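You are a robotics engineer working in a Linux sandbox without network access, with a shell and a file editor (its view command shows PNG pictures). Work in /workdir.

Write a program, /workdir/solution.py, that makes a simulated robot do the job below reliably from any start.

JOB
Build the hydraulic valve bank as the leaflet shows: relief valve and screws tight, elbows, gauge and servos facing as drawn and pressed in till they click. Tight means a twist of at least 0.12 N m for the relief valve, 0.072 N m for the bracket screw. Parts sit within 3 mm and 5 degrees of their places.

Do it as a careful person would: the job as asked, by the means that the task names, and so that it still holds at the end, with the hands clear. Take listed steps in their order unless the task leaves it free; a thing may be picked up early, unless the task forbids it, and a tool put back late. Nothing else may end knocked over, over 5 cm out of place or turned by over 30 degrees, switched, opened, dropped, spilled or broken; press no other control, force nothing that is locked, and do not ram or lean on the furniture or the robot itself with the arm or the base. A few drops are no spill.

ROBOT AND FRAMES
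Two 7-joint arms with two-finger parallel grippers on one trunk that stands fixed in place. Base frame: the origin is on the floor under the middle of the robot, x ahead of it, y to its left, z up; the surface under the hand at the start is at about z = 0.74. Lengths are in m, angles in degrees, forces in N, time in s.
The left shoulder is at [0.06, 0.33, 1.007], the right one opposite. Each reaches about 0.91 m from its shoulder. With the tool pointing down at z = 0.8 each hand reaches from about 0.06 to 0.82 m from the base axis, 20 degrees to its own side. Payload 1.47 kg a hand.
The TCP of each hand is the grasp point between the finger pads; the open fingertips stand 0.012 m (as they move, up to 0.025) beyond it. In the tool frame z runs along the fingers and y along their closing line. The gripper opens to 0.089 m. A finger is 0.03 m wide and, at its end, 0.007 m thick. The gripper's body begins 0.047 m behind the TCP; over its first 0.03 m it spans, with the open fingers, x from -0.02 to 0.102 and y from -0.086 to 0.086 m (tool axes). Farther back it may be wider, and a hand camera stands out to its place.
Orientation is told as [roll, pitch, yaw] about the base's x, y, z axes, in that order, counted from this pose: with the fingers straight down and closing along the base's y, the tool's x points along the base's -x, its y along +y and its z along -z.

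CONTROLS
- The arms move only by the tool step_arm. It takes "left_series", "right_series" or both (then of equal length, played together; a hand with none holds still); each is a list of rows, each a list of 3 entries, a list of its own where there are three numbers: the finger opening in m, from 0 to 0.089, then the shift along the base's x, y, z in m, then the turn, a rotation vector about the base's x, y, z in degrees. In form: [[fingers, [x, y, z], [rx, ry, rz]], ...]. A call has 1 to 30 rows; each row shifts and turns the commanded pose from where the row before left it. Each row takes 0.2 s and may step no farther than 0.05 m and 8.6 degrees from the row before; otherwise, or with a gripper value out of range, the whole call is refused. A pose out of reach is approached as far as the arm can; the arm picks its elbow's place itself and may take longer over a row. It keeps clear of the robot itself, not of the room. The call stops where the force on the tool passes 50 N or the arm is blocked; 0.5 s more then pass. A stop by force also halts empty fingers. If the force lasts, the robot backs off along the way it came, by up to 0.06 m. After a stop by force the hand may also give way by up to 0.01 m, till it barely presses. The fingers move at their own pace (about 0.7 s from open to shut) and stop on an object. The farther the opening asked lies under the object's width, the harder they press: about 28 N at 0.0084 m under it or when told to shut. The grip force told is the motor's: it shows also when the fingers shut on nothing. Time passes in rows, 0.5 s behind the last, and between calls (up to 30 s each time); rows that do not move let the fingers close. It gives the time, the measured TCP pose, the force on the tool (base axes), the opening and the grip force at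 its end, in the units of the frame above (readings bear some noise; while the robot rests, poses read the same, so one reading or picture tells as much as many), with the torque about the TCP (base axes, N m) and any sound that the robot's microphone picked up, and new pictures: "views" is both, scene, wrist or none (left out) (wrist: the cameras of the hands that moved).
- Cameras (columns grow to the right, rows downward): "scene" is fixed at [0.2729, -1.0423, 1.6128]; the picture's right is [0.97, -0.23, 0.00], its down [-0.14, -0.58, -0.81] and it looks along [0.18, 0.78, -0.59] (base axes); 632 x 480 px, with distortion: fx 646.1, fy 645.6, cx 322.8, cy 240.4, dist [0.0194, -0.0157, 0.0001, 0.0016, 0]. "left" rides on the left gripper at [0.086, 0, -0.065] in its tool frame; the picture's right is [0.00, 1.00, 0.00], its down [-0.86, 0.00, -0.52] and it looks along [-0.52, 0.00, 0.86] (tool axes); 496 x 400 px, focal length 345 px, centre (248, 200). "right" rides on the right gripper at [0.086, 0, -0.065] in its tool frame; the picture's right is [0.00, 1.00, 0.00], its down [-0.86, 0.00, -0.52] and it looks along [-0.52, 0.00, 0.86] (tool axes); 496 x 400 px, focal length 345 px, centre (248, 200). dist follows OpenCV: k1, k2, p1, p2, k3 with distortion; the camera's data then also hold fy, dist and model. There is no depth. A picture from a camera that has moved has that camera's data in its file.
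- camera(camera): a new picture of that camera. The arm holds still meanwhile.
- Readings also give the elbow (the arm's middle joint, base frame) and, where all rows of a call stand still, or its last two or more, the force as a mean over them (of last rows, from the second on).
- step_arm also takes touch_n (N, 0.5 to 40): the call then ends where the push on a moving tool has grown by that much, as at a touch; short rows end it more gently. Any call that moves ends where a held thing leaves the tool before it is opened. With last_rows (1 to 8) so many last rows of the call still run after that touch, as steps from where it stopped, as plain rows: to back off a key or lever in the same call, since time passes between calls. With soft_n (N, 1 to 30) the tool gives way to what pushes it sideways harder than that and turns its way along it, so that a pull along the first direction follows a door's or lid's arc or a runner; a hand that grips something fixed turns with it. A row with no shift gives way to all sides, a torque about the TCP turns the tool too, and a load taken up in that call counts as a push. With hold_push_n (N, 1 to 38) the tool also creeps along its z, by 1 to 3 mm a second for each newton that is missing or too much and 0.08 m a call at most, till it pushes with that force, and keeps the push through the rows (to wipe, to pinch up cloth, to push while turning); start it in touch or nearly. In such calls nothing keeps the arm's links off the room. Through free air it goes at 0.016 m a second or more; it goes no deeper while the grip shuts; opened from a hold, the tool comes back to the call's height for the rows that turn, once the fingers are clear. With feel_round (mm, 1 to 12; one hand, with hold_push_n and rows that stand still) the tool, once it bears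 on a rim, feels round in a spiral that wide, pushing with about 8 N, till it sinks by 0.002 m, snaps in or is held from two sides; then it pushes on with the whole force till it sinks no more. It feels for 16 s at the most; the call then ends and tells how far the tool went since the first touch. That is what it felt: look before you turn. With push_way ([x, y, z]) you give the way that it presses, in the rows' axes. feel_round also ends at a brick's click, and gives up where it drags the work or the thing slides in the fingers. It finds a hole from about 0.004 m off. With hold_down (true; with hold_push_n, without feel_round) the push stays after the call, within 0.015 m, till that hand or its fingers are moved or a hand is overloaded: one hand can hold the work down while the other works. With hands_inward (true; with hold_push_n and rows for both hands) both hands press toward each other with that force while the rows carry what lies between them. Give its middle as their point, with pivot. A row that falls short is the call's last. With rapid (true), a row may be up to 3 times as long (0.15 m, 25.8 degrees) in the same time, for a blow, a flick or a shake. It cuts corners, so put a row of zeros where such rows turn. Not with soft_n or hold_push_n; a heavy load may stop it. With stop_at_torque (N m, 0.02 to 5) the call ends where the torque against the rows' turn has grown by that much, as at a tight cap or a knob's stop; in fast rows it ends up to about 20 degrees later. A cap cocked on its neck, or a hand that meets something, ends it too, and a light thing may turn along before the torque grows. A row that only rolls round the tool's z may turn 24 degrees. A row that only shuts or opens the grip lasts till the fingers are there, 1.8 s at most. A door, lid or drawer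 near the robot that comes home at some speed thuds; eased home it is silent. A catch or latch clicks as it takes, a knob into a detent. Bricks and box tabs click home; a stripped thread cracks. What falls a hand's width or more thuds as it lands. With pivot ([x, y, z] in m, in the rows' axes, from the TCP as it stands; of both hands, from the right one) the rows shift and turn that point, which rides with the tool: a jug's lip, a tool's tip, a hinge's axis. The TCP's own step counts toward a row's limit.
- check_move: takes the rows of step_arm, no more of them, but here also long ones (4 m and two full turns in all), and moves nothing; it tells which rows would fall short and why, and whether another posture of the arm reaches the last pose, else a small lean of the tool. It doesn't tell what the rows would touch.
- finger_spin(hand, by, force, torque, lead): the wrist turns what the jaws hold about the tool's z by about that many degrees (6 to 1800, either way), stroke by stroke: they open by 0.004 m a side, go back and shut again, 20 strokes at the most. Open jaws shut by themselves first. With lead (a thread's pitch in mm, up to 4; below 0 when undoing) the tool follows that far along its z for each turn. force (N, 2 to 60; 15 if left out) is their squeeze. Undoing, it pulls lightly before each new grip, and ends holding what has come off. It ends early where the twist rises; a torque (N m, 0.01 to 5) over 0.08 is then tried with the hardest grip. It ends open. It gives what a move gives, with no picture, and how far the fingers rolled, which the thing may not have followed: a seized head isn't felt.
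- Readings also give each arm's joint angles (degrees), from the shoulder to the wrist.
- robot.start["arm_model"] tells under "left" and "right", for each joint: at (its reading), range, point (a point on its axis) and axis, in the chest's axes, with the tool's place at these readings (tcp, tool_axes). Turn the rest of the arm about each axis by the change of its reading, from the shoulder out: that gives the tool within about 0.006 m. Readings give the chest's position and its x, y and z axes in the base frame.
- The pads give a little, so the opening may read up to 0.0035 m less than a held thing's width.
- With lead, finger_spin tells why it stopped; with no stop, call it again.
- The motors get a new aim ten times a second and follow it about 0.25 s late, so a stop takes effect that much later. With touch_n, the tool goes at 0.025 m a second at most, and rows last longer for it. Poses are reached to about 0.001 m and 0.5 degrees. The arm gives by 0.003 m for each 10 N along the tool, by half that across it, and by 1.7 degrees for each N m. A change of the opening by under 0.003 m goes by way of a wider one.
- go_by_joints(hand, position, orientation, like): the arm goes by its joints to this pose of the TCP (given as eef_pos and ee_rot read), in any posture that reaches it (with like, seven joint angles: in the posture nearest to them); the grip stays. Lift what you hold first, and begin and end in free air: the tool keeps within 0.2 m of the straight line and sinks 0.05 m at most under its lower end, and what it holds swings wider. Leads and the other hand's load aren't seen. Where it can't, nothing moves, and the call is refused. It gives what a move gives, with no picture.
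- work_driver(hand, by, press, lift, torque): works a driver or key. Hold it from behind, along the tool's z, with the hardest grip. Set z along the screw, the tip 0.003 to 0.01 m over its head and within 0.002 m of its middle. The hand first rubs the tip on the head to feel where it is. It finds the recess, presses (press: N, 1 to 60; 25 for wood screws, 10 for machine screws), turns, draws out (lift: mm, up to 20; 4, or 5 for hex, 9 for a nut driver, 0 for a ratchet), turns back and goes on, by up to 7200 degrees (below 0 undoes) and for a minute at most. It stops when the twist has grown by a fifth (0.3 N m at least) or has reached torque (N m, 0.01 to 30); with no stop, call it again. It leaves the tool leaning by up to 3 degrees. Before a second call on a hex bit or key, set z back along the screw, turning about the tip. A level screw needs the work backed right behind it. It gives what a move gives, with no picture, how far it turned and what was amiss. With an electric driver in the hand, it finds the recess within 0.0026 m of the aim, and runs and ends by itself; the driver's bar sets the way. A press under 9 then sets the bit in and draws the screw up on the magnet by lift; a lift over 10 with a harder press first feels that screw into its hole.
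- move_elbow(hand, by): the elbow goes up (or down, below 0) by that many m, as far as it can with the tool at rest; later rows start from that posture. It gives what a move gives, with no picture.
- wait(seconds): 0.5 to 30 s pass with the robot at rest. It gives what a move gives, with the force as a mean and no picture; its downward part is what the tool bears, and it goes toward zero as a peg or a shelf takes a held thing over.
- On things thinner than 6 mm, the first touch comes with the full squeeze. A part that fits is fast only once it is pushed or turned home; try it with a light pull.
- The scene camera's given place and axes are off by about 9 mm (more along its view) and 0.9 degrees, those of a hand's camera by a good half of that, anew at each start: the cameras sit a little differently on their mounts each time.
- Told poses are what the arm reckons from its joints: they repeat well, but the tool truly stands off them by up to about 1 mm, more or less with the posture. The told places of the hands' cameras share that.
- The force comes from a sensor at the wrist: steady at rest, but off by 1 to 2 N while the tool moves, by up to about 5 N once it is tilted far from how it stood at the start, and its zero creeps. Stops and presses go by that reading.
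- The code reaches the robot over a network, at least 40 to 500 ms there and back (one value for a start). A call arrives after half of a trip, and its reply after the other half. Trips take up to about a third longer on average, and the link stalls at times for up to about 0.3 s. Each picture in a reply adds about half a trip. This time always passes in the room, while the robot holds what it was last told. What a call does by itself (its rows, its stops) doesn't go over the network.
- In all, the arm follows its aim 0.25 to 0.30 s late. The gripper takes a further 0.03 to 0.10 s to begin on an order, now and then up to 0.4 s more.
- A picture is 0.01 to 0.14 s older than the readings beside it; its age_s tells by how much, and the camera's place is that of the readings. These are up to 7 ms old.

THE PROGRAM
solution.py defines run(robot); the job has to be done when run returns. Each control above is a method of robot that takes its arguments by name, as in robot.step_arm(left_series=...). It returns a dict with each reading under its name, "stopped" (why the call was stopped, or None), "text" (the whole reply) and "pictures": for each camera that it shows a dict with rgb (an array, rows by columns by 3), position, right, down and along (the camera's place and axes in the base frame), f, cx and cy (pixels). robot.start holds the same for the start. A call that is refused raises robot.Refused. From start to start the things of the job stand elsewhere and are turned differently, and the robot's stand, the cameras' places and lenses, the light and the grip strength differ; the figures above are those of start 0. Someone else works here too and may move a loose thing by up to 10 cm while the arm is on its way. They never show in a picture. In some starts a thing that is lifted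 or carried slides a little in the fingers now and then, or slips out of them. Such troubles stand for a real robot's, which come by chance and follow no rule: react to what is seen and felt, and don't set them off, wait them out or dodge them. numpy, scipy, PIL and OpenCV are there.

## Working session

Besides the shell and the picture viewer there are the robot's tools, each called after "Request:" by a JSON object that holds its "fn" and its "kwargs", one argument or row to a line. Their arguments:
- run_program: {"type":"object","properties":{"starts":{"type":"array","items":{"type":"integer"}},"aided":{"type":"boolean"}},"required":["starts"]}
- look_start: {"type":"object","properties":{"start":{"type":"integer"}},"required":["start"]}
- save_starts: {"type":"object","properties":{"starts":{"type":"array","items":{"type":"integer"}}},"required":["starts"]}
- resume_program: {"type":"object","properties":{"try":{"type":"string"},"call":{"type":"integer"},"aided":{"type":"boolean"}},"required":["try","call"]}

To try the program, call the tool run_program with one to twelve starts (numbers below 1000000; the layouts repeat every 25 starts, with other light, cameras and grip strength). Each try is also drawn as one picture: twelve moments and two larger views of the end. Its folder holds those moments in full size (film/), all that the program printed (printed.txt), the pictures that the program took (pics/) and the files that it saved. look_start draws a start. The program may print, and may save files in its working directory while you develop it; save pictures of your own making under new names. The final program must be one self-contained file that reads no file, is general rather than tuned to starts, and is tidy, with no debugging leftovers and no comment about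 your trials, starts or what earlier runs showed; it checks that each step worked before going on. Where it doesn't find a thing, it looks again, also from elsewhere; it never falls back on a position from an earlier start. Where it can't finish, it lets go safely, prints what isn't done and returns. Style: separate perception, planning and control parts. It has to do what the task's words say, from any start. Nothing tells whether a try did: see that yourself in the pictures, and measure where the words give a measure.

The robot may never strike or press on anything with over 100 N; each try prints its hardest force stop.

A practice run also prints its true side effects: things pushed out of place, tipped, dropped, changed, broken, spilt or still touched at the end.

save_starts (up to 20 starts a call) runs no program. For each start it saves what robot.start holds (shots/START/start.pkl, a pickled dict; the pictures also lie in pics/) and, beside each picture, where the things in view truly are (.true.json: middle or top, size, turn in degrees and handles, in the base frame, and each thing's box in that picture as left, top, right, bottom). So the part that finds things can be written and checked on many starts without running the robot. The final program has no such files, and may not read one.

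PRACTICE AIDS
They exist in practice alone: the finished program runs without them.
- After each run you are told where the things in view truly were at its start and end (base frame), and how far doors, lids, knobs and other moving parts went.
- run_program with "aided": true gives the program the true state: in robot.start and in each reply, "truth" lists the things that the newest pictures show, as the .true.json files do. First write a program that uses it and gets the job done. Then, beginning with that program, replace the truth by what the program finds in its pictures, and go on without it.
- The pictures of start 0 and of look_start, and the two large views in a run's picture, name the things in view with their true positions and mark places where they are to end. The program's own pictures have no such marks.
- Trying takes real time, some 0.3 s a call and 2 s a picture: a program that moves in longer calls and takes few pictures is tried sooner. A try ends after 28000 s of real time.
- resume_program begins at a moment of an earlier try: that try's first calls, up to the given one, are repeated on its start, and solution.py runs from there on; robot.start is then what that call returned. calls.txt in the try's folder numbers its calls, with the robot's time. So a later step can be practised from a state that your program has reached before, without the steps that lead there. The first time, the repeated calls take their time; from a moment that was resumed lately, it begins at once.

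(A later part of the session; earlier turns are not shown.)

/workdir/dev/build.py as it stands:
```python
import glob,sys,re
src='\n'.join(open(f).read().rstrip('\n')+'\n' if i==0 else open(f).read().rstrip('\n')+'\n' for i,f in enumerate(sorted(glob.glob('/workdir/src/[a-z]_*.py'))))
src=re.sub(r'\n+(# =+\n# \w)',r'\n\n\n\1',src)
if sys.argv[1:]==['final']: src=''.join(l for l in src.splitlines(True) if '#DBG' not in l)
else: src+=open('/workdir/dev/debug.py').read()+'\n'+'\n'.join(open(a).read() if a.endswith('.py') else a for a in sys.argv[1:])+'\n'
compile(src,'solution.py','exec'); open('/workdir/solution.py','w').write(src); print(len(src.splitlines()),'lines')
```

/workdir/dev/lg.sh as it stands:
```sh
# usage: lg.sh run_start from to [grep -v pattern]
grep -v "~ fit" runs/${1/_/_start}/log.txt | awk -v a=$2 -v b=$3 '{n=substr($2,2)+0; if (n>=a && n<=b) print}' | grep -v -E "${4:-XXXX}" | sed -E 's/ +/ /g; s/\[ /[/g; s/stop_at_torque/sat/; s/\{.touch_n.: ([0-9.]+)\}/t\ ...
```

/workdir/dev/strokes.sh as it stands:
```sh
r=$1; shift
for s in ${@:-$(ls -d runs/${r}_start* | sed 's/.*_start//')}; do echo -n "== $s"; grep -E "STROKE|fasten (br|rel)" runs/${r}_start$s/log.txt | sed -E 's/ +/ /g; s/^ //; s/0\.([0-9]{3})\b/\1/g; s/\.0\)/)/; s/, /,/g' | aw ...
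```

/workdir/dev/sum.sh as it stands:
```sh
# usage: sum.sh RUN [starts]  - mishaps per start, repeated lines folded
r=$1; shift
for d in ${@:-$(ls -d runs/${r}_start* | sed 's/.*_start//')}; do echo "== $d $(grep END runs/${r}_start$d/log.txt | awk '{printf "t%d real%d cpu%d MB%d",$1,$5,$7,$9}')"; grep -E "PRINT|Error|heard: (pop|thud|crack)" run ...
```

View /workdir/tmp/a.png

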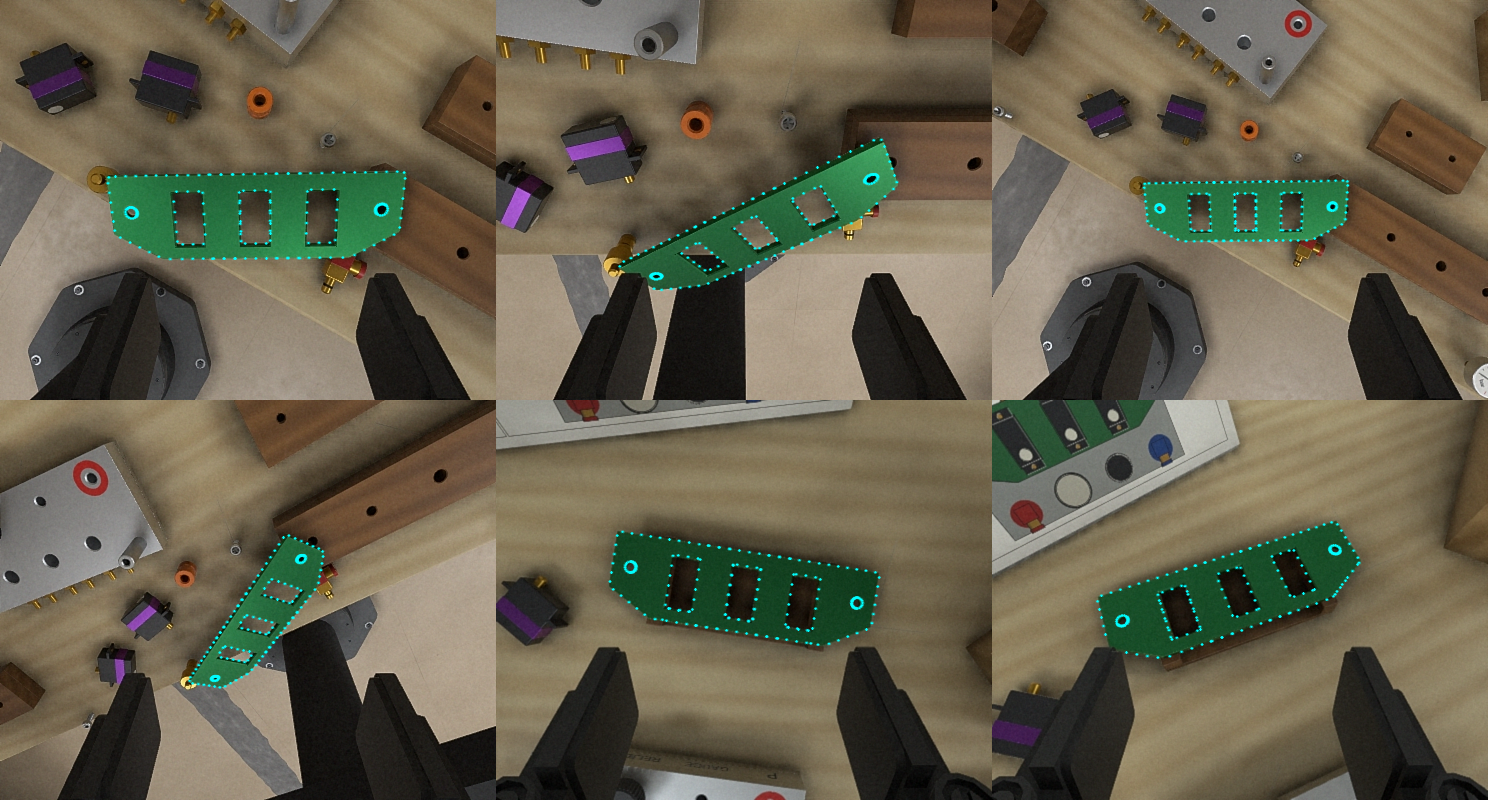

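```bash
cd /workdir; python dev/build.py "MOST_STEPS=24"
```

```text
2270 lines
```

Request:
{"fn": "run_program", "kwargs": {
  "starts": [18,20,21,22,25,26,33,42,44,48],
  "aided": true
}}

```text
start 18: the program ran to its end; ended at 1667 s after 1109 calls; force stops 0; side effects: none; picture: runs/045_start18/film.png
truly, at the start (base frame, m): valve block middle [0.604, -0.127, 0.767], turned -90.0 degrees; valve spool middle [0.596, 0.256, 0.756], turned -109.0 degrees; shaft coupling middle [0.778, 0.127, 0.748], turned -166.0 degrees; valve spool middle [0.464, 0.14, 0.756], turned 94.0 degrees; shaft coupling middle [0.518, 0.21, 0.748], turned -79.0 degrees; valve spool middle [0.784, -0.036, 0.756], turned 131.0 degrees; shaft coupling middle [0.489, -0.198, 0.748], turned 9.0 degrees; servo plate middle [0.728, -0.085, 0.754], turned -93.0 degrees; valve servo middle [0.495, 0.274, 0.747], turned -22.0 degrees; valve servo middle [0.581, 0.099, 0.747], turned -121.0 degrees; valve servo middle [0.508, -0.085, 0.747], turned 42.0 degrees; red elbow middle [0.777, -0.148, 0.746], turned -120.0 degrees; blue elbow middle [0.683, -0.139, 0.746], turned -2.0 degrees; pressure gauge middle [0.472, -0.002, 0.754], turned -137.0 degrees; relief valve middle [0.53, -0.212, 0.754], turned -103.0 degrees; bracket screw middle [0.451, -0.357, 0.748], turned -67.0 degrees
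truly, at the end (base frame, m): valve block middle [0.603, -0.128, 0.767], turned -94.0 degrees; servo plate middle [0.621, -0.13, 0.794], turned -94.0 degrees; valve servo middle [0.622, -0.094, 0.802], turned -94.0 degrees; valve servo middle [0.62, -0.13, 0.802], turned -95.0 degrees; valve servo middle [0.617, -0.166, 0.802], turned -94.0 degrees; red elbow middle [0.575, -0.065, 0.766], turned -95.0 degrees; blue elbow middle [0.566, -0.187, 0.766], turned -94.0 degrees; pressure gauge middle [0.576, -0.105, 0.766], turned -95.0 degrees; relief valve middle [0.573, -0.147, 0.767], turned -134.0 degrees; bracket screw middle [0.63, -0.063, 0.794], turned -51.0 degrees; quick coupler middle [0.521, -0.674, 0.756], turned -100.0 degrees; lifting magnet middle [0.52, -0.775, 0.762], turned -90.0 degrees; breaker attachment middle [0.647, -0.746, 0.756], turned -35.0 degrees; fitting block middle [0.52, -0.32, 0.751], turned -90.0 degrees
The valve bank is built.

start 20: the program ran to its end; ended at 1733 s after 1113 calls; force stops 0; side effects: none; picture: runs/045_start20/film.png
truly, at the start (base frame, m): valve block middle [0.604, -0.05, 0.767], turned -90.0 degrees; valve spool middle [0.582, 0.216, 0.747], turned 96.0 degrees; shaft coupling middle [0.627, 0.057, 0.748], turned 15.0 degrees; valve spool middle [0.743, 0.073, 0.756], turned 20.0 degrees; shaft coupling middle [0.731, 0.142, 0.748], turned -15.0 degrees; valve spool middle [0.553, 0.306, 0.756], turned -92.0 degrees; shaft coupling middle [0.525, 0.264, 0.748], turned -166.0 degrees; servo plate middle [0.733, -0.032, 0.754], turned -89.0 degrees; valve servo middle [0.511, -0.104, 0.747], turned -33.0 degrees; valve servo middle [0.493, -0.003, 0.747], turned 138.0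 degrees; valve servo middle [0.69, 0.285, 0.747], turned 82.0 degrees; red elbow middle [0.467, -0.282, 0.746], turned -42.0 degrees; blue elbow middle [0.578, -0.146, 0.746], turned 116.0 degrees; pressure gauge middle [0.783, -0.147, 0.754], turned 137.0 degrees; relief valve middle [0.473, -0.185, 0.754], turned 19.0 degrees; bracket screw middle [0.49, -0.42, 0.748], turned 168.0 degrees
truly, at the end (base frame, m): valve block middle [0.602, -0.053, 0.767], turned -92.0 degrees; servo plate middle [0.619, -0.054, 0.794], turned -92.0 degrees; valve servo middle [0.617, -0.09, 0.802], turned -93.0 degrees; valve servo middle [0.618, -0.054, 0.802], turned -92.0 degrees; valve servo middle [0.62, -0.018, 0.802], turned -92.0 degrees; red elbow middle [0.571, 0.009, 0.766], turned -92.0 degrees; blue elbow middle [0.566, -0.113, 0.766], turned -91.0 degrees; pressure gauge middle [0.574, -0.031, 0.766], turned -94.0 degrees; relief valve middle [0.573, -0.073, 0.767], turned -128.0 degrees; bracket screw middle [0.621, -0.121, 0.794], turned -124.0 degrees; bracket screw middle [0.626, 0.013, 0.794], turned 53.0 degrees; quick coupler middle [0.521, -0.624, 0.756], turned -100.0 degrees; lifting magnet middle [0.52, -0.725, 0.762], turned -90.0 degrees; breaker attachment middle [0.647, -0.696, 0.756], turned -35.0 degrees
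The valve bank is built.

start 21: the program ran to its end; ended at 1744 s after 1026 calls; force stops 0; side effects: none; picture: runs/045_start21/film.png
truly, at the start (base frame, m): valve block middle [0.553, -0.039, 0.767], turned -82.0 degrees; valve spool middle [0.398, 0.234, 0.756], turned 108.0 degrees; shaft coupling middle [0.417, -0.048, 0.748], turned -176.0 degrees; valve spool middle [0.521, 0.107, 0.756], turned 15.0 degrees; shaft coupling middle [0.421, -0.101, 0.748], turned 121.0 degrees; valve spool middle [0.662, 0.291, 0.756], turned 35.0 degrees; shaft coupling middle [0.751, 0.051, 0.748], turned 47.0 degrees; servo plate middle [0.663, -0.022, 0.754], turned -85.0 degrees; valve servo middle [0.546, 0.25, 0.747], turned -177.0 degrees; valve servo middle [0.489, 0.32, 0.747], turned 33.0 degrees; valve servo middle [0.584, 0.331, 0.747], turned -121.0 degrees; red elbow middle [0.587, -0.37, 0.746], turned -37.0 degrees; blue elbow middle [0.449, -0.042, 0.746], turned -151.0 degrees; pressure gauge middle [0.739, -0.124, 0.754], turned 48.0 degrees; relief valve middle [0.415, -0.177, 0.754], turned 23.0 degrees; bracket screw middle [0.5, -0.391, 0.748], turned 33.0 degrees
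truly, at the end (base frame, m): valve block middle [0.552, -0.046, 0.767], turned -88.0 degrees; valve spool middle [0.561, -0.046, 0.761], turned 170.0 degrees; valve spool middle [0.56, -0.01, 0.761], turned -143.0 degrees; valve spool middle [0.563, -0.082, 0.761], turned -7.0 degrees; servo plate middle [0.569, -0.045, 0.794], turned -88.0 degrees; valve servo middle [0.567, -0.009, 0.802], turned -89.0 degrees; valve servo middle [0.57, -0.081, 0.802], turned -88.0 degrees; valve servo middle [0.568, -0.045, 0.802], turned -88.0 degrees; red elbow middle [0.517, 0.014, 0.766], turned -87.0 degrees; blue elbow middle [0.521, -0.108, 0.766], turned -88.0 degrees; pressure gauge middle [0.523, -0.026, 0.766], turned -89.0 degrees; relief valve middle [0.524, -0.068, 0.767], turned 133.0 degrees; bracket screw middle [0.571, 0.022, 0.794], turned -158.0 degrees; quick coupler middle [0.471, -0.624, 0.756], turned -100.0 degrees; lifting magnet middle [0.47, -0.725, 0.762], turned -90.0 degrees; breaker attachment middle [0.597, -0.696, 0.756], turned -35.0 degrees
The valve bank is built.

start 22: the program ran to its end; ended at 849 s after 490 calls; force stops 0; side effects: none; picture: runs/045_start22/film.png
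truly, at the start (base frame, m): valve block middle [0.554, -0.05, 0.767], turned -90.0 degrees; valve spool middle [0.415, 0.103, 0.756], turned 179.0 degrees; shaft coupling middle [0.422, 0.234, 0.748], turned 137.0 degrees; valve spool middle [0.657, 0.293, 0.756], turned -133.0 degrees; shaft coupling middle [0.58, 0.345, 0.748], turned -155.0 degrees; valve spool middle [0.447, -0.146, 0.756], turned -85.0 degrees; shaft coupling middle [0.75, -0.096, 0.748], turned -155.0 degrees; servo plate middle [0.66, -0.01, 0.754], turned -99.0 degrees; valve servo middle [0.462, 0.052, 0.747], turned -72.0 degrees; valve servo middle [0.539, 0.124, 0.747], turned -34.0 degrees; valve servo middle [0.71, 0.163, 0.747], turned 120.0 degrees; red elbow middle [0.446, -0.358, 0.746], turned 122.0 degrees; blue elbow middle [0.434, -0.345, 0.746], turned -93.0 degrees; pressure gauge middle [0.422, -0.203, 0.754], turned -98.0 degrees; relief valve middle [0.5, -0.429, 0.754], turned 47.0 degrees; bracket screw middle [0.616, -0.134, 0.748], turned 112.0 degrees
truly, at the end (base frame, m): servo plate middle [0.66, -0.01, 0.754], turned -99.0 degrees; valve servo middle [0.71, 0.163, 0.747], turned 120.0 degrees; red elbow middle [0.446, -0.358, 0.746], turned 102.0 degrees; blue elbow middle [0.456, -0.075, 0.746], turned -53.0 degrees; bracket screw middle [0.575, -0.314, 0.748], turned 140.0 degrees; quick coupler middle [0.471, -0.624, 0.756], turned -100.0 degrees; lifting magnet middle [0.47, -0.725, 0.762], turned -90.0 degrees; breaker attachment middle [0.597, -0.696, 0.756], turned -35.0 degrees; fitting block middle [0.482, -0.293, 0.751], turned -87.0 degrees
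Not done: blue elbow, red elbow, gauge, servo plate, bracket screw 1, bracket screw 2, servo 1, servo 2, servo 3

start 25: the program ran to its end; ended at 2276 s after 1184 calls; force stops 0; side effects: vb servo3 is still touched; picture: runs/045_start25/film.png
truly, at the start (base frame, m): valve block middle [0.564, -0.005, 0.767], turned -96.0 degrees; valve spool middle [0.537, 0.166, 0.756], turned 146.0 degrees; shaft coupling middle [0.725, 0.225, 0.748], turned -162.0 degrees; valve spool middle [0.475, 0.078, 0.756], turned 41.0 degrees; shaft coupling middle [0.476, 0.313, 0.748], turned 82.0 degrees; valve spool middle [0.441, -0.011, 0.756], turned -161.0 degrees; shaft coupling middle [0.729, 0.261, 0.748], turned -128.0 degrees; servo plate middle [0.67, -0.013, 0.754], turned -88.0 degrees; valve servo middle [0.538, 0.255, 0.747], turned 45.0 degrees; valve servo middle [0.608, 0.338, 0.747], turned -63.0 degrees; valve servo middle [0.651, 0.248, 0.758], turned -14.0 degrees; red elbow middle [0.409, -0.084, 0.746], turned 10.0 degrees; blue elbow middle [0.404, -0.342, 0.746], turned -90.0 degrees; pressure gauge middle [0.517, -0.307, 0.754], turned 82.0 degrees; relief valve middle [0.413, -0.196, 0.754], turned -171.0 degrees; bracket screw middle [0.559, -0.317, 0.748], turned -111.0 degrees
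truly, at the end (base frame, m): valve block middle [0.564, -0.006, 0.767], turned -99.0 degrees; shaft coupling middle [0.574, -0.007, 0.78], turned -66.0 degrees; servo plate middle [0.582, -0.009, 0.794], turned -99.0 degrees; valve servo middle [0.538, 0.255, 0.747], turned 45.0 degrees; valve servo middle [0.608, 0.338, 0.747], turned -63.0 degrees; valve servo middle [0.574, -0.045, 0.834], turned -96.0 degrees; red elbow middle [0.541, 0.06, 0.766], turned -99.0 degrees; blue elbow middle [0.522, -0.061, 0.766], turned -98.0 degrees; pressure gauge middle [0.54, 0.019, 0.766], turned -99.0 degrees; relief valve middle [0.533, -0.022, 0.767], turned -137.0 degrees; bracket screw middle [0.575, -0.075, 0.794], turned -17.0 degrees; bracket screw middle [0.596, 0.057, 0.794], turned 91.0 degrees; way bar (green end pushed in: it drives in; red: o middle [0.667, -0.174, 0.848], slid to 0.005 (shut -0.005, open 0.005); electric cross screwdriver middle [0.671, -0.172, 0.899], turned -77.0 degrees; electric cross screwdriver shaft middle [0.672, -0.172, 0.795], turned to 0.0 degrees (shut 0.0, open 360.0); plate rest middle [0.669, -0.013, 0.747], turned -88.0 degrees
truly, parts that move: way bar (green end pushed in: it drives in; red: o slides from -5 (shut) to 5 (open) mm: 5 at the start, 5 to 5 on the way, 5 at the end; electric cross screwdriver shaft turns from 0 (shut) to 360 (open) degrees: 0 at the start, 0 to 0 on the way, 0 at the end
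Not done: servo 1, servo 2, servo 3

start 26: the program ran to its end; ended at 1666 s after 1037 calls; force stops 0; side effects: none; picture: runs/045_start26/film.png
truly, at the start (base frame, m): valve block middle [0.601, -0.065, 0.767], turned -89.0 degrees; valve spool middle [0.613, 0.074, 0.756], turned -48.0 degrees; shaft coupling middle [0.737, 0.139, 0.748], turned -124.0 degrees; valve spool middle [0.588, 0.269, 0.756], turned 43.0 degrees; shaft coupling middle [0.718, 0.098, 0.748], turned -119.0 degrees; valve spool middle [0.654, 0.289, 0.756], turned 118.0 degrees; shaft coupling middle [0.799, 0.044, 0.748], turned 81.0 degrees; servo plate middle [0.715, -0.041, 0.754], turned -66.0 degrees; valve servo middle [0.501, -0.063, 0.747], turned -166.0 degrees; valve servo middle [0.492, 0.04, 0.747], turned -50.0 degrees; valve servo middle [0.625, 0.322, 0.747], turned -86.0 degrees; red elbow middle [0.623, -0.395, 0.746], turned 10.0 degrees; blue elbow middle [0.471, -0.15, 0.746], turned 80.0 degrees; pressure gauge middle [0.509, -0.334, 0.754], turned 115.0 degrees; relief valve middle [0.649, -0.28, 0.754], turned -83.0 degrees; bracket screw middle [0.513, -0.433, 0.748], turned -116.0 degrees
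truly, at the end (base frame, m): valve block middle [0.601, -0.068, 0.767], turned -90.0 degrees; valve spool middle [0.611, -0.031, 0.761], turned 78.0 degrees; shaft coupling middle [0.61, -0.104, 0.78], turned -93.0 degrees; valve spool middle [0.61, -0.067, 0.761], turned -98.0 degrees; shaft coupling middle [0.611, -0.032, 0.78], turned -23.0 degrees; valve spool middle [0.61, -0.103, 0.761], turned 64.0 degrees; shaft coupling middle [0.61, -0.068, 0.78], turned 35.0 degrees; servo plate middle [0.619, -0.067, 0.794], turned -90.0 degrees; valve servo middle [0.618, -0.067, 0.802], turned -90.0 degrees; valve servo middle [0.617, -0.103, 0.802], turned -91.0 degrees; valve servo middle [0.618, -0.031, 0.802], turned -90.0 degrees; red elbow middle [0.568, -0.006, 0.766], turned -90.0 degrees; blue elbow middle [0.567, -0.128, 0.766], turned -91.0 degrees; pressure gauge middle [0.572, -0.046, 0.766], turned -90.0 degrees; relief valve middle [0.572, -0.088, 0.767], turned -75.0 degrees; bracket screw middle [0.622, -0.135, 0.794], turned -18.0 degrees
The valve bank is built.

start 33: the program ran to its end; ended at 1729 s after 1119 calls; force stops 0; side effects: none; picture: runs/045_start33/film.png
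truly, at the start (base frame, m): valve block middle [0.542, -0.022, 0.767], turned 79.0 degrees; valve spool middle [0.425, 0.173, 0.756], turned -62.0 degrees; shaft coupling middle [0.64, 0.064, 0.748], turned 59.0 degrees; valve spool middle [0.438, 0.302, 0.756], turned 144.0 degrees; shaft coupling middle [0.7, 0.2, 0.748], turned 38.0 degrees; valve spool middle [0.5, 0.308, 0.756], turned -103.0 degrees; shaft coupling middle [0.513, -0.146, 0.748], turned -100.0 degrees; servo plate middle [0.672, -0.044, 0.754], turned -92.0 degrees; valve servo middle [0.594, 0.336, 0.747], turned -113.0 degrees; valve servo middle [0.549, 0.179, 0.747], turned -46.0 degrees; valve servo middle [0.675, 0.278, 0.747], turned 107.0 degrees; red elbow middle [0.53, -0.294, 0.746], turned 170.0 degrees; blue elbow middle [0.694, -0.168, 0.746], turned 52.0 degrees; pressure gauge middle [0.41, -0.043, 0.754], turned 67.0 degrees; relief valve middle [0.436, -0.405, 0.754], turned 143.0 degrees; bracket screw middle [0.487, -0.38, 0.748], turned 177.0 degrees
truly, at the end (base frame, m): valve block middle [0.541, -0.023, 0.767], turned 76.0 degrees; valve spool middle [0.523, -0.056, 0.761], turned 154.0 degrees; shaft coupling middle [0.532, -0.021, 0.78], turned -47.0 degrees; valve spool middle [0.54, 0.014, 0.761], turned 19.0 degrees; shaft coupling middle [0.54, 0.014, 0.78], turned 61.0 degrees; valve spool middle [0.532, -0.021, 0.761], turned -26.0 degrees; shaft coupling middle [0.523, -0.056, 0.78], turned 44.0 degrees; servo plate middle [0.524, -0.019, 0.794], turned 76.0 degrees; valve servo middle [0.516, -0.054, 0.802], turned 76.0 degrees; valve servo middle [0.534, 0.016, 0.802], turned 75.0 degrees; valve servo middle [0.525, -0.019, 0.802], turned 76.0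 degrees; red elbow middle [0.558, -0.09, 0.766], turned 76.0 degrees; blue elbow middle [0.588, 0.028, 0.766], turned 76.0 degrees; pressure gauge middle [0.563, -0.05, 0.766], turned 75.0 degrees; relief valve middle [0.574, -0.01, 0.767], turned -160.0 degrees; bracket screw middle [0.536, 0.047, 0.794], turned -141.0 degrees
The valve bank is built.

start 42: the program ran to its end; ended at 1528 s after 964 calls; force stops 0; side effects: vb servo1 is still touched; picture: runs/045_start42/film.png
truly, at the start (base frame, m): valve block middle [0.558, 0.068, 0.767], turned -102.0 degrees; valve spool middle [0.663, 0.327, 0.756], turned -85.0 degrees; shaft coupling middle [0.672, 0.189, 0.748], turned 89.0 degrees; valve spool middle [0.714, 0.157, 0.756], turned -170.0 degrees; shaft coupling middle [0.717, 0.398, 0.748], turned -17.0 degrees; valve spool middle [0.433, 0.105, 0.756], turned -56.0 degrees; shaft coupling middle [0.417, 0.258, 0.748], turned -58.0 degrees; servo plate middle [0.694, 0.052, 0.754], turned -89.0 degrees; valve servo middle [0.595, 0.232, 0.767], turned 71.0 degrees; valve servo middle [0.502, 0.426, 0.747], turned -13.0 degrees; valve servo middle [0.71, 0.265, 0.747], turned -77.0 degrees; red elbow middle [0.469, -0.009, 0.746], turned 47.0 degrees; blue elbow middle [0.592, -0.184, 0.746], turned -128.0 degrees; pressure gauge middle [0.714, -0.066, 0.754], turned 83.0 degrees; relief valve middle [0.492, -0.31, 0.754], turned -40.0 degrees; bracket screw middle [0.454, -0.06, 0.748], turned -111.0 degrees
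truly, at the end (base frame, m): valve block middle [0.555, 0.066, 0.767], turned -106.0 degrees; valve spool middle [0.554, 0.029, 0.761], turned 82.0 degrees; shaft coupling middle [0.573, 0.098, 0.78], turned -28.0 degrees; valve spool middle [0.564, 0.064, 0.761], turned 45.0 degrees; shaft coupling middle [0.553, 0.029, 0.78], turned 125.0 degrees; valve spool middle [0.573, 0.098, 0.761], turned 108.0 degrees; shaft coupling middle [0.564, 0.063, 0.78], turned 65.0 degrees; servo plate middle [0.571, 0.061, 0.794], turned -106.0 degrees; valve servo middle [0.554, 0.144, 0.953], turned 90.0 degrees; valve servo middle [0.502, 0.426, 0.747], turned -13.0 degrees; valve servo middle [0.71, 0.265, 0.747], turned -77.0 degrees; red elbow middle [0.54, 0.134, 0.766], turned -106.0 degrees; blue elbow middle [0.506, 0.017, 0.766], turned -105.0 degrees; pressure gauge middle [0.533, 0.094, 0.766], turned -107.0 degrees; relief valve middle [0.521, 0.054, 0.767], turned -15.0 degrees; bracket screw middle [0.594, 0.124, 0.794], turned 40.0 degrees
Not done: servo 1, servo 2, servo 3

start 44: the program ran to its end; ended at 1233 s after 752 calls; force stops 0; side effects: none; picture: runs/045_start44/film.png
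truly, at the start (base frame, m): valve block middle [0.658, 0.013, 0.767], turned 87.0 degrees; valve spool middle [0.783, 0.256, 0.756], turned -22.0 degrees; shaft coupling middle [0.794, 0.158, 0.748], turned -85.0 degrees; valve spool middle [0.505, -0.004, 0.756], turned 109.0 degrees; shaft coupling middle [0.63, 0.153, 0.748], turned 71.0 degrees; valve spool middle [0.526, 0.337, 0.756], turned -5.0 degrees; shaft coupling middle [0.589, -0.056, 0.748], turned 8.0 degrees; servo plate middle [0.806, -0.032, 0.754], turned -99.0 degrees; valve servo middle [0.797, 0.096, 0.747], turned -42.0 degrees; valve servo middle [0.543, 0.057, 0.747], turned 52.0 degrees; valve servo middle [0.568, -0.004, 0.747], turned -168.0 degrees; red elbow middle [0.525, -0.15, 0.746], turned 86.0 degrees; blue elbow middle [0.626, -0.305, 0.746], turned -44.0 degrees; pressure gauge middle [0.511, -0.319, 0.754], turned -135.0 degrees; relief valve middle [0.598, -0.369, 0.754], turned -158.0 degrees; bracket screw middle [0.499, 0.129, 0.748], turned -152.0 degrees
truly, at the end (base frame, m): valve block middle [0.654, 0.01, 0.767], turned 86.0 degrees; valve spool middle [0.645, 0.01, 0.761], turned 89.0 degrees; shaft coupling middle [0.648, 0.046, 0.78], turned 135.0 degrees; valve spool middle [0.642, -0.025, 0.761], turned 142.0 degrees; shaft coupling middle [0.645, 0.01, 0.78], turned 100.0 degrees; valve spool middle [0.648, 0.046, 0.761], turned -43.0 degrees; shaft coupling middle [0.642, -0.025, 0.78], turned -133.0 degrees; servo plate middle [0.844, -0.057, 0.748], turned -110.0 degrees; valve servo middle [0.797, 0.096, 0.747], turned -42.0 degrees; valve servo middle [0.543, 0.057, 0.747], turned 52.0 degrees; valve servo middle [0.568, -0.004, 0.747], turned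 -168.0 degrees; red elbow middle [0.683, -0.053, 0.766], turned 86.0 degrees; blue elbow middle [0.691, 0.068, 0.766], turned 86.0 degrees; pressure gauge middle [0.681, -0.013, 0.766], turned 85.0 degrees; relief valve middle [0.684, 0.029, 0.767], turned -31.0 degrees; bracket screw middle [0.499, 0.129, 0.748], turned -152.0 degrees
Not done: servo plate, bracket screw 1, bracket screw 2, servo 1, servo 2, servo 3

start 48: the program ran to its end; ended at 1741 s after 1066 calls; force stops 0; side effects: none; picture: runs/045_start48/film.png
truly, at the start (base frame, m): valve block middle [0.604, 0.042, 0.767], turned 8.0 degrees; valve spool middle [0.523, 0.12, 0.756], turned -17.0 degrees; shaft coupling middle [0.783, 0.383, 0.748], turned -128.0 degrees; valve spool middle [0.764, 0.267, 0.756], turned 46.0 degrees; shaft coupling middle [0.612, 0.157, 0.748], turned -97.0 degrees; valve spool middle [0.531, 0.173, 0.756], turned -119.0 degrees; shaft coupling middle [0.572, 0.403, 0.748], turned 5.0 degrees; servo plate middle [0.79, 0.045, 0.754], turned -79.0 degrees; valve servo middle [0.639, 0.407, 0.747], turned 150.0 degrees; valve servo middle [0.812, 0.207, 0.747], turned -138.0 degrees; valve servo middle [0.752, 0.331, 0.757], turned -87.0 degrees; red elbow middle [0.622, -0.073, 0.746], turned -4.0 degrees; blue elbow middle [0.515, -0.062, 0.746], turned -120.0 degrees; pressure gauge middle [0.827, -0.073, 0.754], turned -39.0 degrees; relief valve middle [0.591, -0.288, 0.754], turned 46.0 degrees; bracket screw middle [0.521, -0.163, 0.748], turned 120.0 degrees
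truly, at the end (base frame, m): valve block middle [0.605, 0.041, 0.767], turned -3.0 degrees; valve spool middle [0.57, 0.052, 0.761], turned -129.0 degrees; shaft coupling middle [0.642, 0.049, 0.78], turned -28.0 degrees; valve spool middle [0.642, 0.049, 0.761], turned 148.0 degrees; shaft coupling middle [0.57, 0.052, 0.78], turned 54.0 degrees; valve spool middle [0.606, 0.05, 0.761], turned -136.0 degrees; shaft coupling middle [0.606, 0.051, 0.78], turned -139.0 degrees; servo plate middle [0.606, 0.059, 0.794], turned -3.0 degrees; valve servo middle [0.639, 0.407, 0.747], turned 150.0 degrees; valve servo middle [0.543, 0.136, 0.747], turned -1.0 degrees; valve servo middle [0.643, 0.062, 0.807], turned 177.0 degrees; red elbow middle [0.543, 0.011, 0.766], turned -3.0 degrees; blue elbow middle [0.664, 0.005, 0.766], turned -3.0 degrees; pressure gauge middle [0.583, 0.014, 0.766], turned -2.0 degrees; relief valve middle [0.625, 0.012, 0.767], turned 128.0 degrees; bracket screw middle [0.673, 0.059, 0.794], turned 6.0 degrees
Not done: servo 1, servo 2, servo 3
```

```bash
cd /workdir; bash dev/sum.sh 045 | cut -c1-130; bash dev/strokes.sh 045 | grep -v "^r" | cut -c1-210
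```

```text
== 18 t1667 real1881 cpu237 MB362
  #407 heard: pop
  #446 red elbow: the fingers did not shut squarely on the part
  #1107 The valve bank is built.
== 20 t1732 real1901 cpu222 MB363
  #218 spool 3: the part has slipped out of the fingers
  #274 coupling 1: the coupling is not where it was
  #300 coupling 2: the part has slipped out of the fingers
  #1110 The valve bank is built.
== 21 t1744 real1820 cpu169 MB382
  #846 servo 3: the part has slipped out of the fingers
  #1024 The valve bank is built.
== 22 t848 real949 cpu147 MB382
  #250 coupling 1: the fingers did not shut squarely on the part
  #373#383#395#403 x10 blue elbow: the block is not where it was
  #486 Not done: blue elbow, red elbow, gauge, servo plate, bracket screw 1, bracket screw 2, ser
== 25 t2275 real2422 cpu313 MB363
  #287#308 blue elbow: the fingers did not shut squarely on the part
  #1114#1173 servo 3: the servo 3 did not go in
  #1173#1173#1173#1173 x20 servo 3: there is no room to put the servo down
  #1173 Not done: servo 1, servo 2, servo 3
== 26 t1665 real1861 cpu226 MB380
  #269 coupling 3: the part has slipped out of the fingers
  #926 heard: pop
  #1036 The valve bank is built.
== 33 t1728 real1869 cpu207 MB384
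  #1110 The valve bank is built.
== 42 t1527 real1919 cpu296 MB363
  #369#385 red elbow: the fingers met something on their way down
  #886#894#902#910 x10 servo 3: the block is not where it was
  #964#964 servo 3: there is no room to put the servo down
  #964 Not done: servo 1, servo 2, servo 3
== 44 t1232 real1429 cpu291 MB382
  #67 relief valve: the fingers did not shut squarely on the part
  #533 red elbow: the red elbow did not go in
  #674 servo plate: the fingers did not shut squarely on the part
  #689#693#697#707 x10 servo plate: there is no way to take hold of the servo plate
  #752 Not done: servo plate, bracket screw 1, bracket screw 2, servo 1, servo 2, servo 3
== 48 t1740 real1905 cpu241 MB363
  #182 spool 2: the part has slipped out of the fingers
  #434 gauge: the fingers did not shut squarely on the part
  #894 servo 3: the servo 3 can't be made out
  #901 servo 3: the servo 3 is not in its seat
  #957#965#1004#1012 x5 servo 3: the servo 3 did not go in
  #1062 Not done: servo 1, servo 2, servo 3
== 18
b1:  h4.63 spin h0.03 0.04T 0.04T 043T 085T 
b2: (126,799,-93) h4.73 spin(-75,795,-94) h0.33 0.04F(-160,795,-95) 0.04F(118,794,-94) 0.04T(105,794,-94) 043T(105,794,-94) 085T(104,794,-94) 
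== 20
b1:  h4.83 spin h0.03 0.04T 0.04T 043T 085F 078F 072F 065T 
b2: (-12,799,-92) h4.63 spin(108,797,-92) h2.53 spin(-5,794,-92) h-0.07 0.04T(-29,794,-92) 043T(-30,794,-92) 085T(-31,794,-92) 
== 21
b1:  h4.63 spin h3.23 spin h-0.07 0.04T 043T 085F 078T 
b2: (137,799,-88) h4.63 spin(109,794,-88) h-0.27 043T(103,794,-88) 085T(102,794,-88) 
== 22
== 25
b1: (-145,799,-98) h4.83 spin(-161,794,-99) h0.03 0.04T(-163,794,-99) 0.04T(-164,794,-99) 043T(-166,794,-99) 085F(-168,794,-98) 078F(-169,794,-99) 072T(-170,794,-99) 
b2: (103,799,-99) h4.53 spin(-140,797,-99) h2.03 spin(124,795,-99) h-0.17 0.04T(90,794,-99) 043T(89,794,-99) 085F(87,794,-99) 078F(85,794,-99) 072F(83,794,-99) 065F(82,794,-99) 058T(81,794,-99) 
== 26
b1:  h4.73 spin h-0.17 0.04T 043T 085T 
b2: (91,799,-90) h4.33 spin(-105,795,-90) h-0.17 0.04F(171,795,-90) 043F(88,794,-90) 043T(74,794,-90) 085T(72,794,-90) 
== 33
b1:  h4.53 spin h3.43 spin h1.93 spin h0.03 0.04T 0.04T 043T 085F 078T 
b2: (164,799,77) h4.63 spin(146,794,76) h-0.27 043T(145,794,76) 085T(143,794,76) 
== 42
b1:  h4.33 spin h-0.47 043T 085T 
b2: (-177,799,-106) h4.23 spin(14,798,-106) h3.03 spin(-147,795,-106) h-0.17 0.04T(167,794,-106) 043T(168,794,-106) 085F(165,794,-106) 078T(163,794,-106) 
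== 44
== 48
b1:  h4.63 spin h-0.07 0.04T 043T 085T 
b2: (30,799,-2) h4.53 spin(12,794,-3) h-0.37 043T(11,794,-3) 085T(9,794,-3) 
```

```bash
cd /workdir; cat > dev/lg2.sh <<'EOF'
# brief log: decisions only
W=${W:-175} bash dev/lg.sh $1 $2 $3 "moved|travel|park| off |step|HELD kept|follow|find_placed|STROKE|^[0-9. ]+#[0-9]+ (fetch|drag) ${4:+|$4}" | cut -d' ' -f2- | sed -E 's/\.[0-9]([] ])/\1/g; s/\. / /g; s/\.\]/]/g'
EOF
bash dev/lg2.sh 045_22 270 490 | head -48
```

```text
463 #281 = seating (-90, 0) 
463 #281 insert coupling 2 -90 0
489 #299 check coupling 2
489 #300 ~ seated 85 (v300) coupling m0.87 [559 -48 771] yaw-92 up[0 0 100] e[-1 -0 -0] tyaw23 tilt0
489 #300 fill coupling 3
489 #300 examine coupling m0.75 [751 -96 740 ] yaw-4 up[0 0 100] e[-14 -84 0] tyaw-159 tilt0
497 #305 = search (coupling m0.90 [767 -12 740] yaw-1 up[0 0 100] e[1 -0 0] tyaw-159 tilt0) 
497 #305 examine coupling m0.90 [767 -12 740] yaw-1 up[0 0 100] e[1 -0 0] tyaw-159 tilt0
502 #309 = search (coupling m0.89 [767 -12 739] yaw-5 up[0 0 100] e[1 -0 0 ] tyaw-159 tilt0) 
502 #309 fetch coupling m0.89 [767 -12 739] yaw-5 up[0 0 100] e[1 -0 0 ] tyaw-159 tilt0 coupling 3
502 #309 = grasp (left [761 -8 770] tilt20 q[23 66 3 54 2 41 -13], hold w15 slant20 [-4 0 30]) [4s]
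518 #317 = seating (60, 0) 
518 #317 insert coupling 3 60 0
532 #328 check coupling 3
532 #329 ~ seated 97 (v329) coupling m0.87 [560 -85 771] yaw-91 up[0 0 100] e[0 -1 0 ] tyaw175 tilt0
532 #329 fill blue elbow
532 #329 examine blue elbow m0.68 [439 -341 745] yaw79 up[0 -100 0] e[1 4 4] tyaw-93 tilt90
541 #334 = search (blue elbow m0.72 [438 -342 745] yaw-3 up[100 0 0] e[-0 -1 -0 ] tyaw-93 tilt90) 
541 #334 fetch blue elbow m0.72 [438 -342 745] yaw-3 up[100 0 0] e[-0 -1 -0 ] tyaw-93 tilt90 blue elbow
541 #334 = grasp (right [413 -342 766 ] tilt0 q[-2 4 0 153 0 24 10], hold w21 slant90 [25 -4 20 ]) [49s]
578 #345 = seating None 
578 #345 lay_down blue elbow
578 #345 = laying [567 -373 745] up[100 0 0] [25s]
597 #350 examine blue elbow m0.00 [567 -373 745] yaw90 up[100 0 0] e[138 -32 -45] tyaw7 tilt90
602 #355 = search (blue elbow m0.81 [567 -373 745] yaw35 up[100 0 0] e[-0 1 -0] tyaw9 tilt90) 
602 #355 fetch blue elbow m0.81 [567 -373 745] yaw35 up[100 0 0] e[-0 1 -0] tyaw9 tilt90 blue elbow
602 #355 = grasp (right [572 -402 767] tilt65 q[-36 54 8 87 46 85 -144], hold w21 slant25 [-7 -4 35]) [26s]
627 #367 = seating (0, 0) 
627 #367 insert blue elbow 0 0
640 #373 PRINT blue elbow: the block is not where it was
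640 #373 look_for_block
647 #378 = seating (0, 0) 
647 #378 insert blue elbow 0 0
658 #383 PRINT blue elbow: the block is not where it was
658 #383 look_for_block
665 #388 = seating (0, 0) 
665 #388 insert blue elbow 0 0
676 #395 PRINT blue elbow: the block is not where it was
676 #395 look_for_block
684 #400 = seating (0, 0) 
684 #400 insert blue elbow 0 0
693 #403 PRINT blue elbow: the block is not where it was
693 #403 look_for_block
701 #408 = seating (0, 0) 
701 #408 insert blue elbow 0 0
709 #411 PRINT blue elbow: the block is not where it was
709 #411 look_for_block
721 #419 = seating (0, 0) 
```

```bash
cd /workdir; W=150 bash dev/lg.sh 045_22 367 486 "moved|park| off |step|HELD|elbow|seating|look_for" | grep "valve block" | cut -c8- | head -14;  W=150 bash dev/lg.sh 045_42 870 915 "moved|park| off |step|seating|look_for" | grep -E "valve block|HELD|grasp|travel" | cut -c8- | head -14
```

```text
#372 ~ follow 105 (v372) valve block m0.54 [523.2 -46.6 760.7] yaw-91.6 up[0 0 100] e[-0.3 0.6] tyaw-92.0
#380 ~ follow 110 (v380) valve block m0.55 [523.4 -46.7 760.2] yaw-91.6 up[0 0 100] e[-0.1 0.5] tyaw-92.0
#382 ~ follow 112 (v382) valve block m0.53 [523.1 -46.6 760.3] yaw-91.6 up[1 0 100] e[-0.4 0.6] tyaw-92.0
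#390 ~ follow 118 (v390) valve block m0.56 [523.3 -47.1 760.6] yaw-91.6 up[0 0 100] e[-0.2 0.1] tyaw-92.0
#392 ~ follow 120 (v392) valve block m0.55 [522.9 -47. 760.5] yaw-91.4 up[1 0 100] e[-0.6 0.3] tyaw-92.0
#394 ~ follow 122 (v394) valve block m0.54 [523.1 -47.2 760.5] yaw-91.5 up[1 0 100] e[-0.4 0. ] tyaw-92.0
#402 ~ follow 127 (v402) valve block m0.53 [523.6 -46. 760.7] yaw-91.6 up[0 0 100] e[0.1 1.2] tyaw-92.0
#410 ~ follow 134 (v410) valve block m0.54 [523.2 -46.1 760.5] yaw-91.6 up[0 0 100] e[-0.3 1.1] tyaw-92.0
#426 ~ follow 140 (v426) valve block m0.55 [523.2 -46.8 760.3] yaw-91.6 up[0 0 100] e[-0.3 0.4] tyaw-92.0
#428 ~ follow 142 (v428) valve block m0.57 [523.1 -46.8 760.6] yaw-91.6 up[1 0 100] e[-0.4 0.4] tyaw-92.0
#430 ~ follow 144 (v430) valve block m0.53 [523.3 -46.9 760.6] yaw-91.6 up[1 0 100] e[-0.2 0.3] tyaw-92.0
#438 ~ follow 150 (v438) valve block m0.54 [522.8 -46.6 760. ] yaw-91.6 up[0 0 100] e[-0.7 0.6] tyaw-92.0
#449 ~ follow 157 (v449) valve block m0.55 [523.4 -46.7 760.2] yaw-91.6 up[0 0 100] e[-0.1 0.5] tyaw-92.0
#451 ~ follow 159 (v451) valve block m0.53 [523.2 -46.7 760.4] yaw-91.6 up[1 0 100] e[-0.3 0.5] tyaw-92.0
#872 travel left [596.8 223.2 831.6] tilt0 q[12 24 -1 109 0 47 101] 0.06
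#874 = grasp (left [597.1 230.9 792.9] tilt4 q[10 30 1 105 -1 49 81], hold w29 slant0 [-0. -0. 29.7]) 
#874 travel left [600.2 229.9 867.8] tilt4 q[10 24 1 101 -1 59 81] 0.0294
#882 HELD kept [0 7 100] e[0.1 -0.5 -0.1] tyaw70.0 tilt1
#882 travel left [560.6 26.5 870.9] tilt0 q[27 27 5 96 -3 56 -73] 0.0294
#885 HELD kept [0 0 100] e[-0.1 -0.8 0.1] tyaw-105.0 tilt3
#885 ~ follow 200 (v885) valve block m0.41 [526.8 73.4 760. ] yaw-106.2 up[0 0 100] e[-0.9 -0.6] tyaw-106.0
#887 travel left [534. 100.8 950.8] tilt31 q[20 -1 1 130 38 32 -68] 0.06
#889 HELD kept [52 0 86] e[0.4 0.2 -0.4] tyaw-60.0 tilt32
#889 travel left [583.4 15.2 945.6] tilt0 q[29 29 3 82 -2 70 -28] 0.06
#891 HELD kept [0 0 100] e[0.7 -0. 0.3] tyaw-59.0 tilt2
#891 travel left [560.7 25. 871.1] tilt0 q[27 28 5 96 -3 57 -73] 0.0294
#893 HELD kept [0 0 100] e[-0. -0.4 0.1] tyaw-105.0 tilt2
#893 ~ follow 206 (v893) valve block m0.51 [526.6 73.2 760. ] yaw-106.0 up[1 0 100] e[-1. -0.6] tyaw-106.0
```

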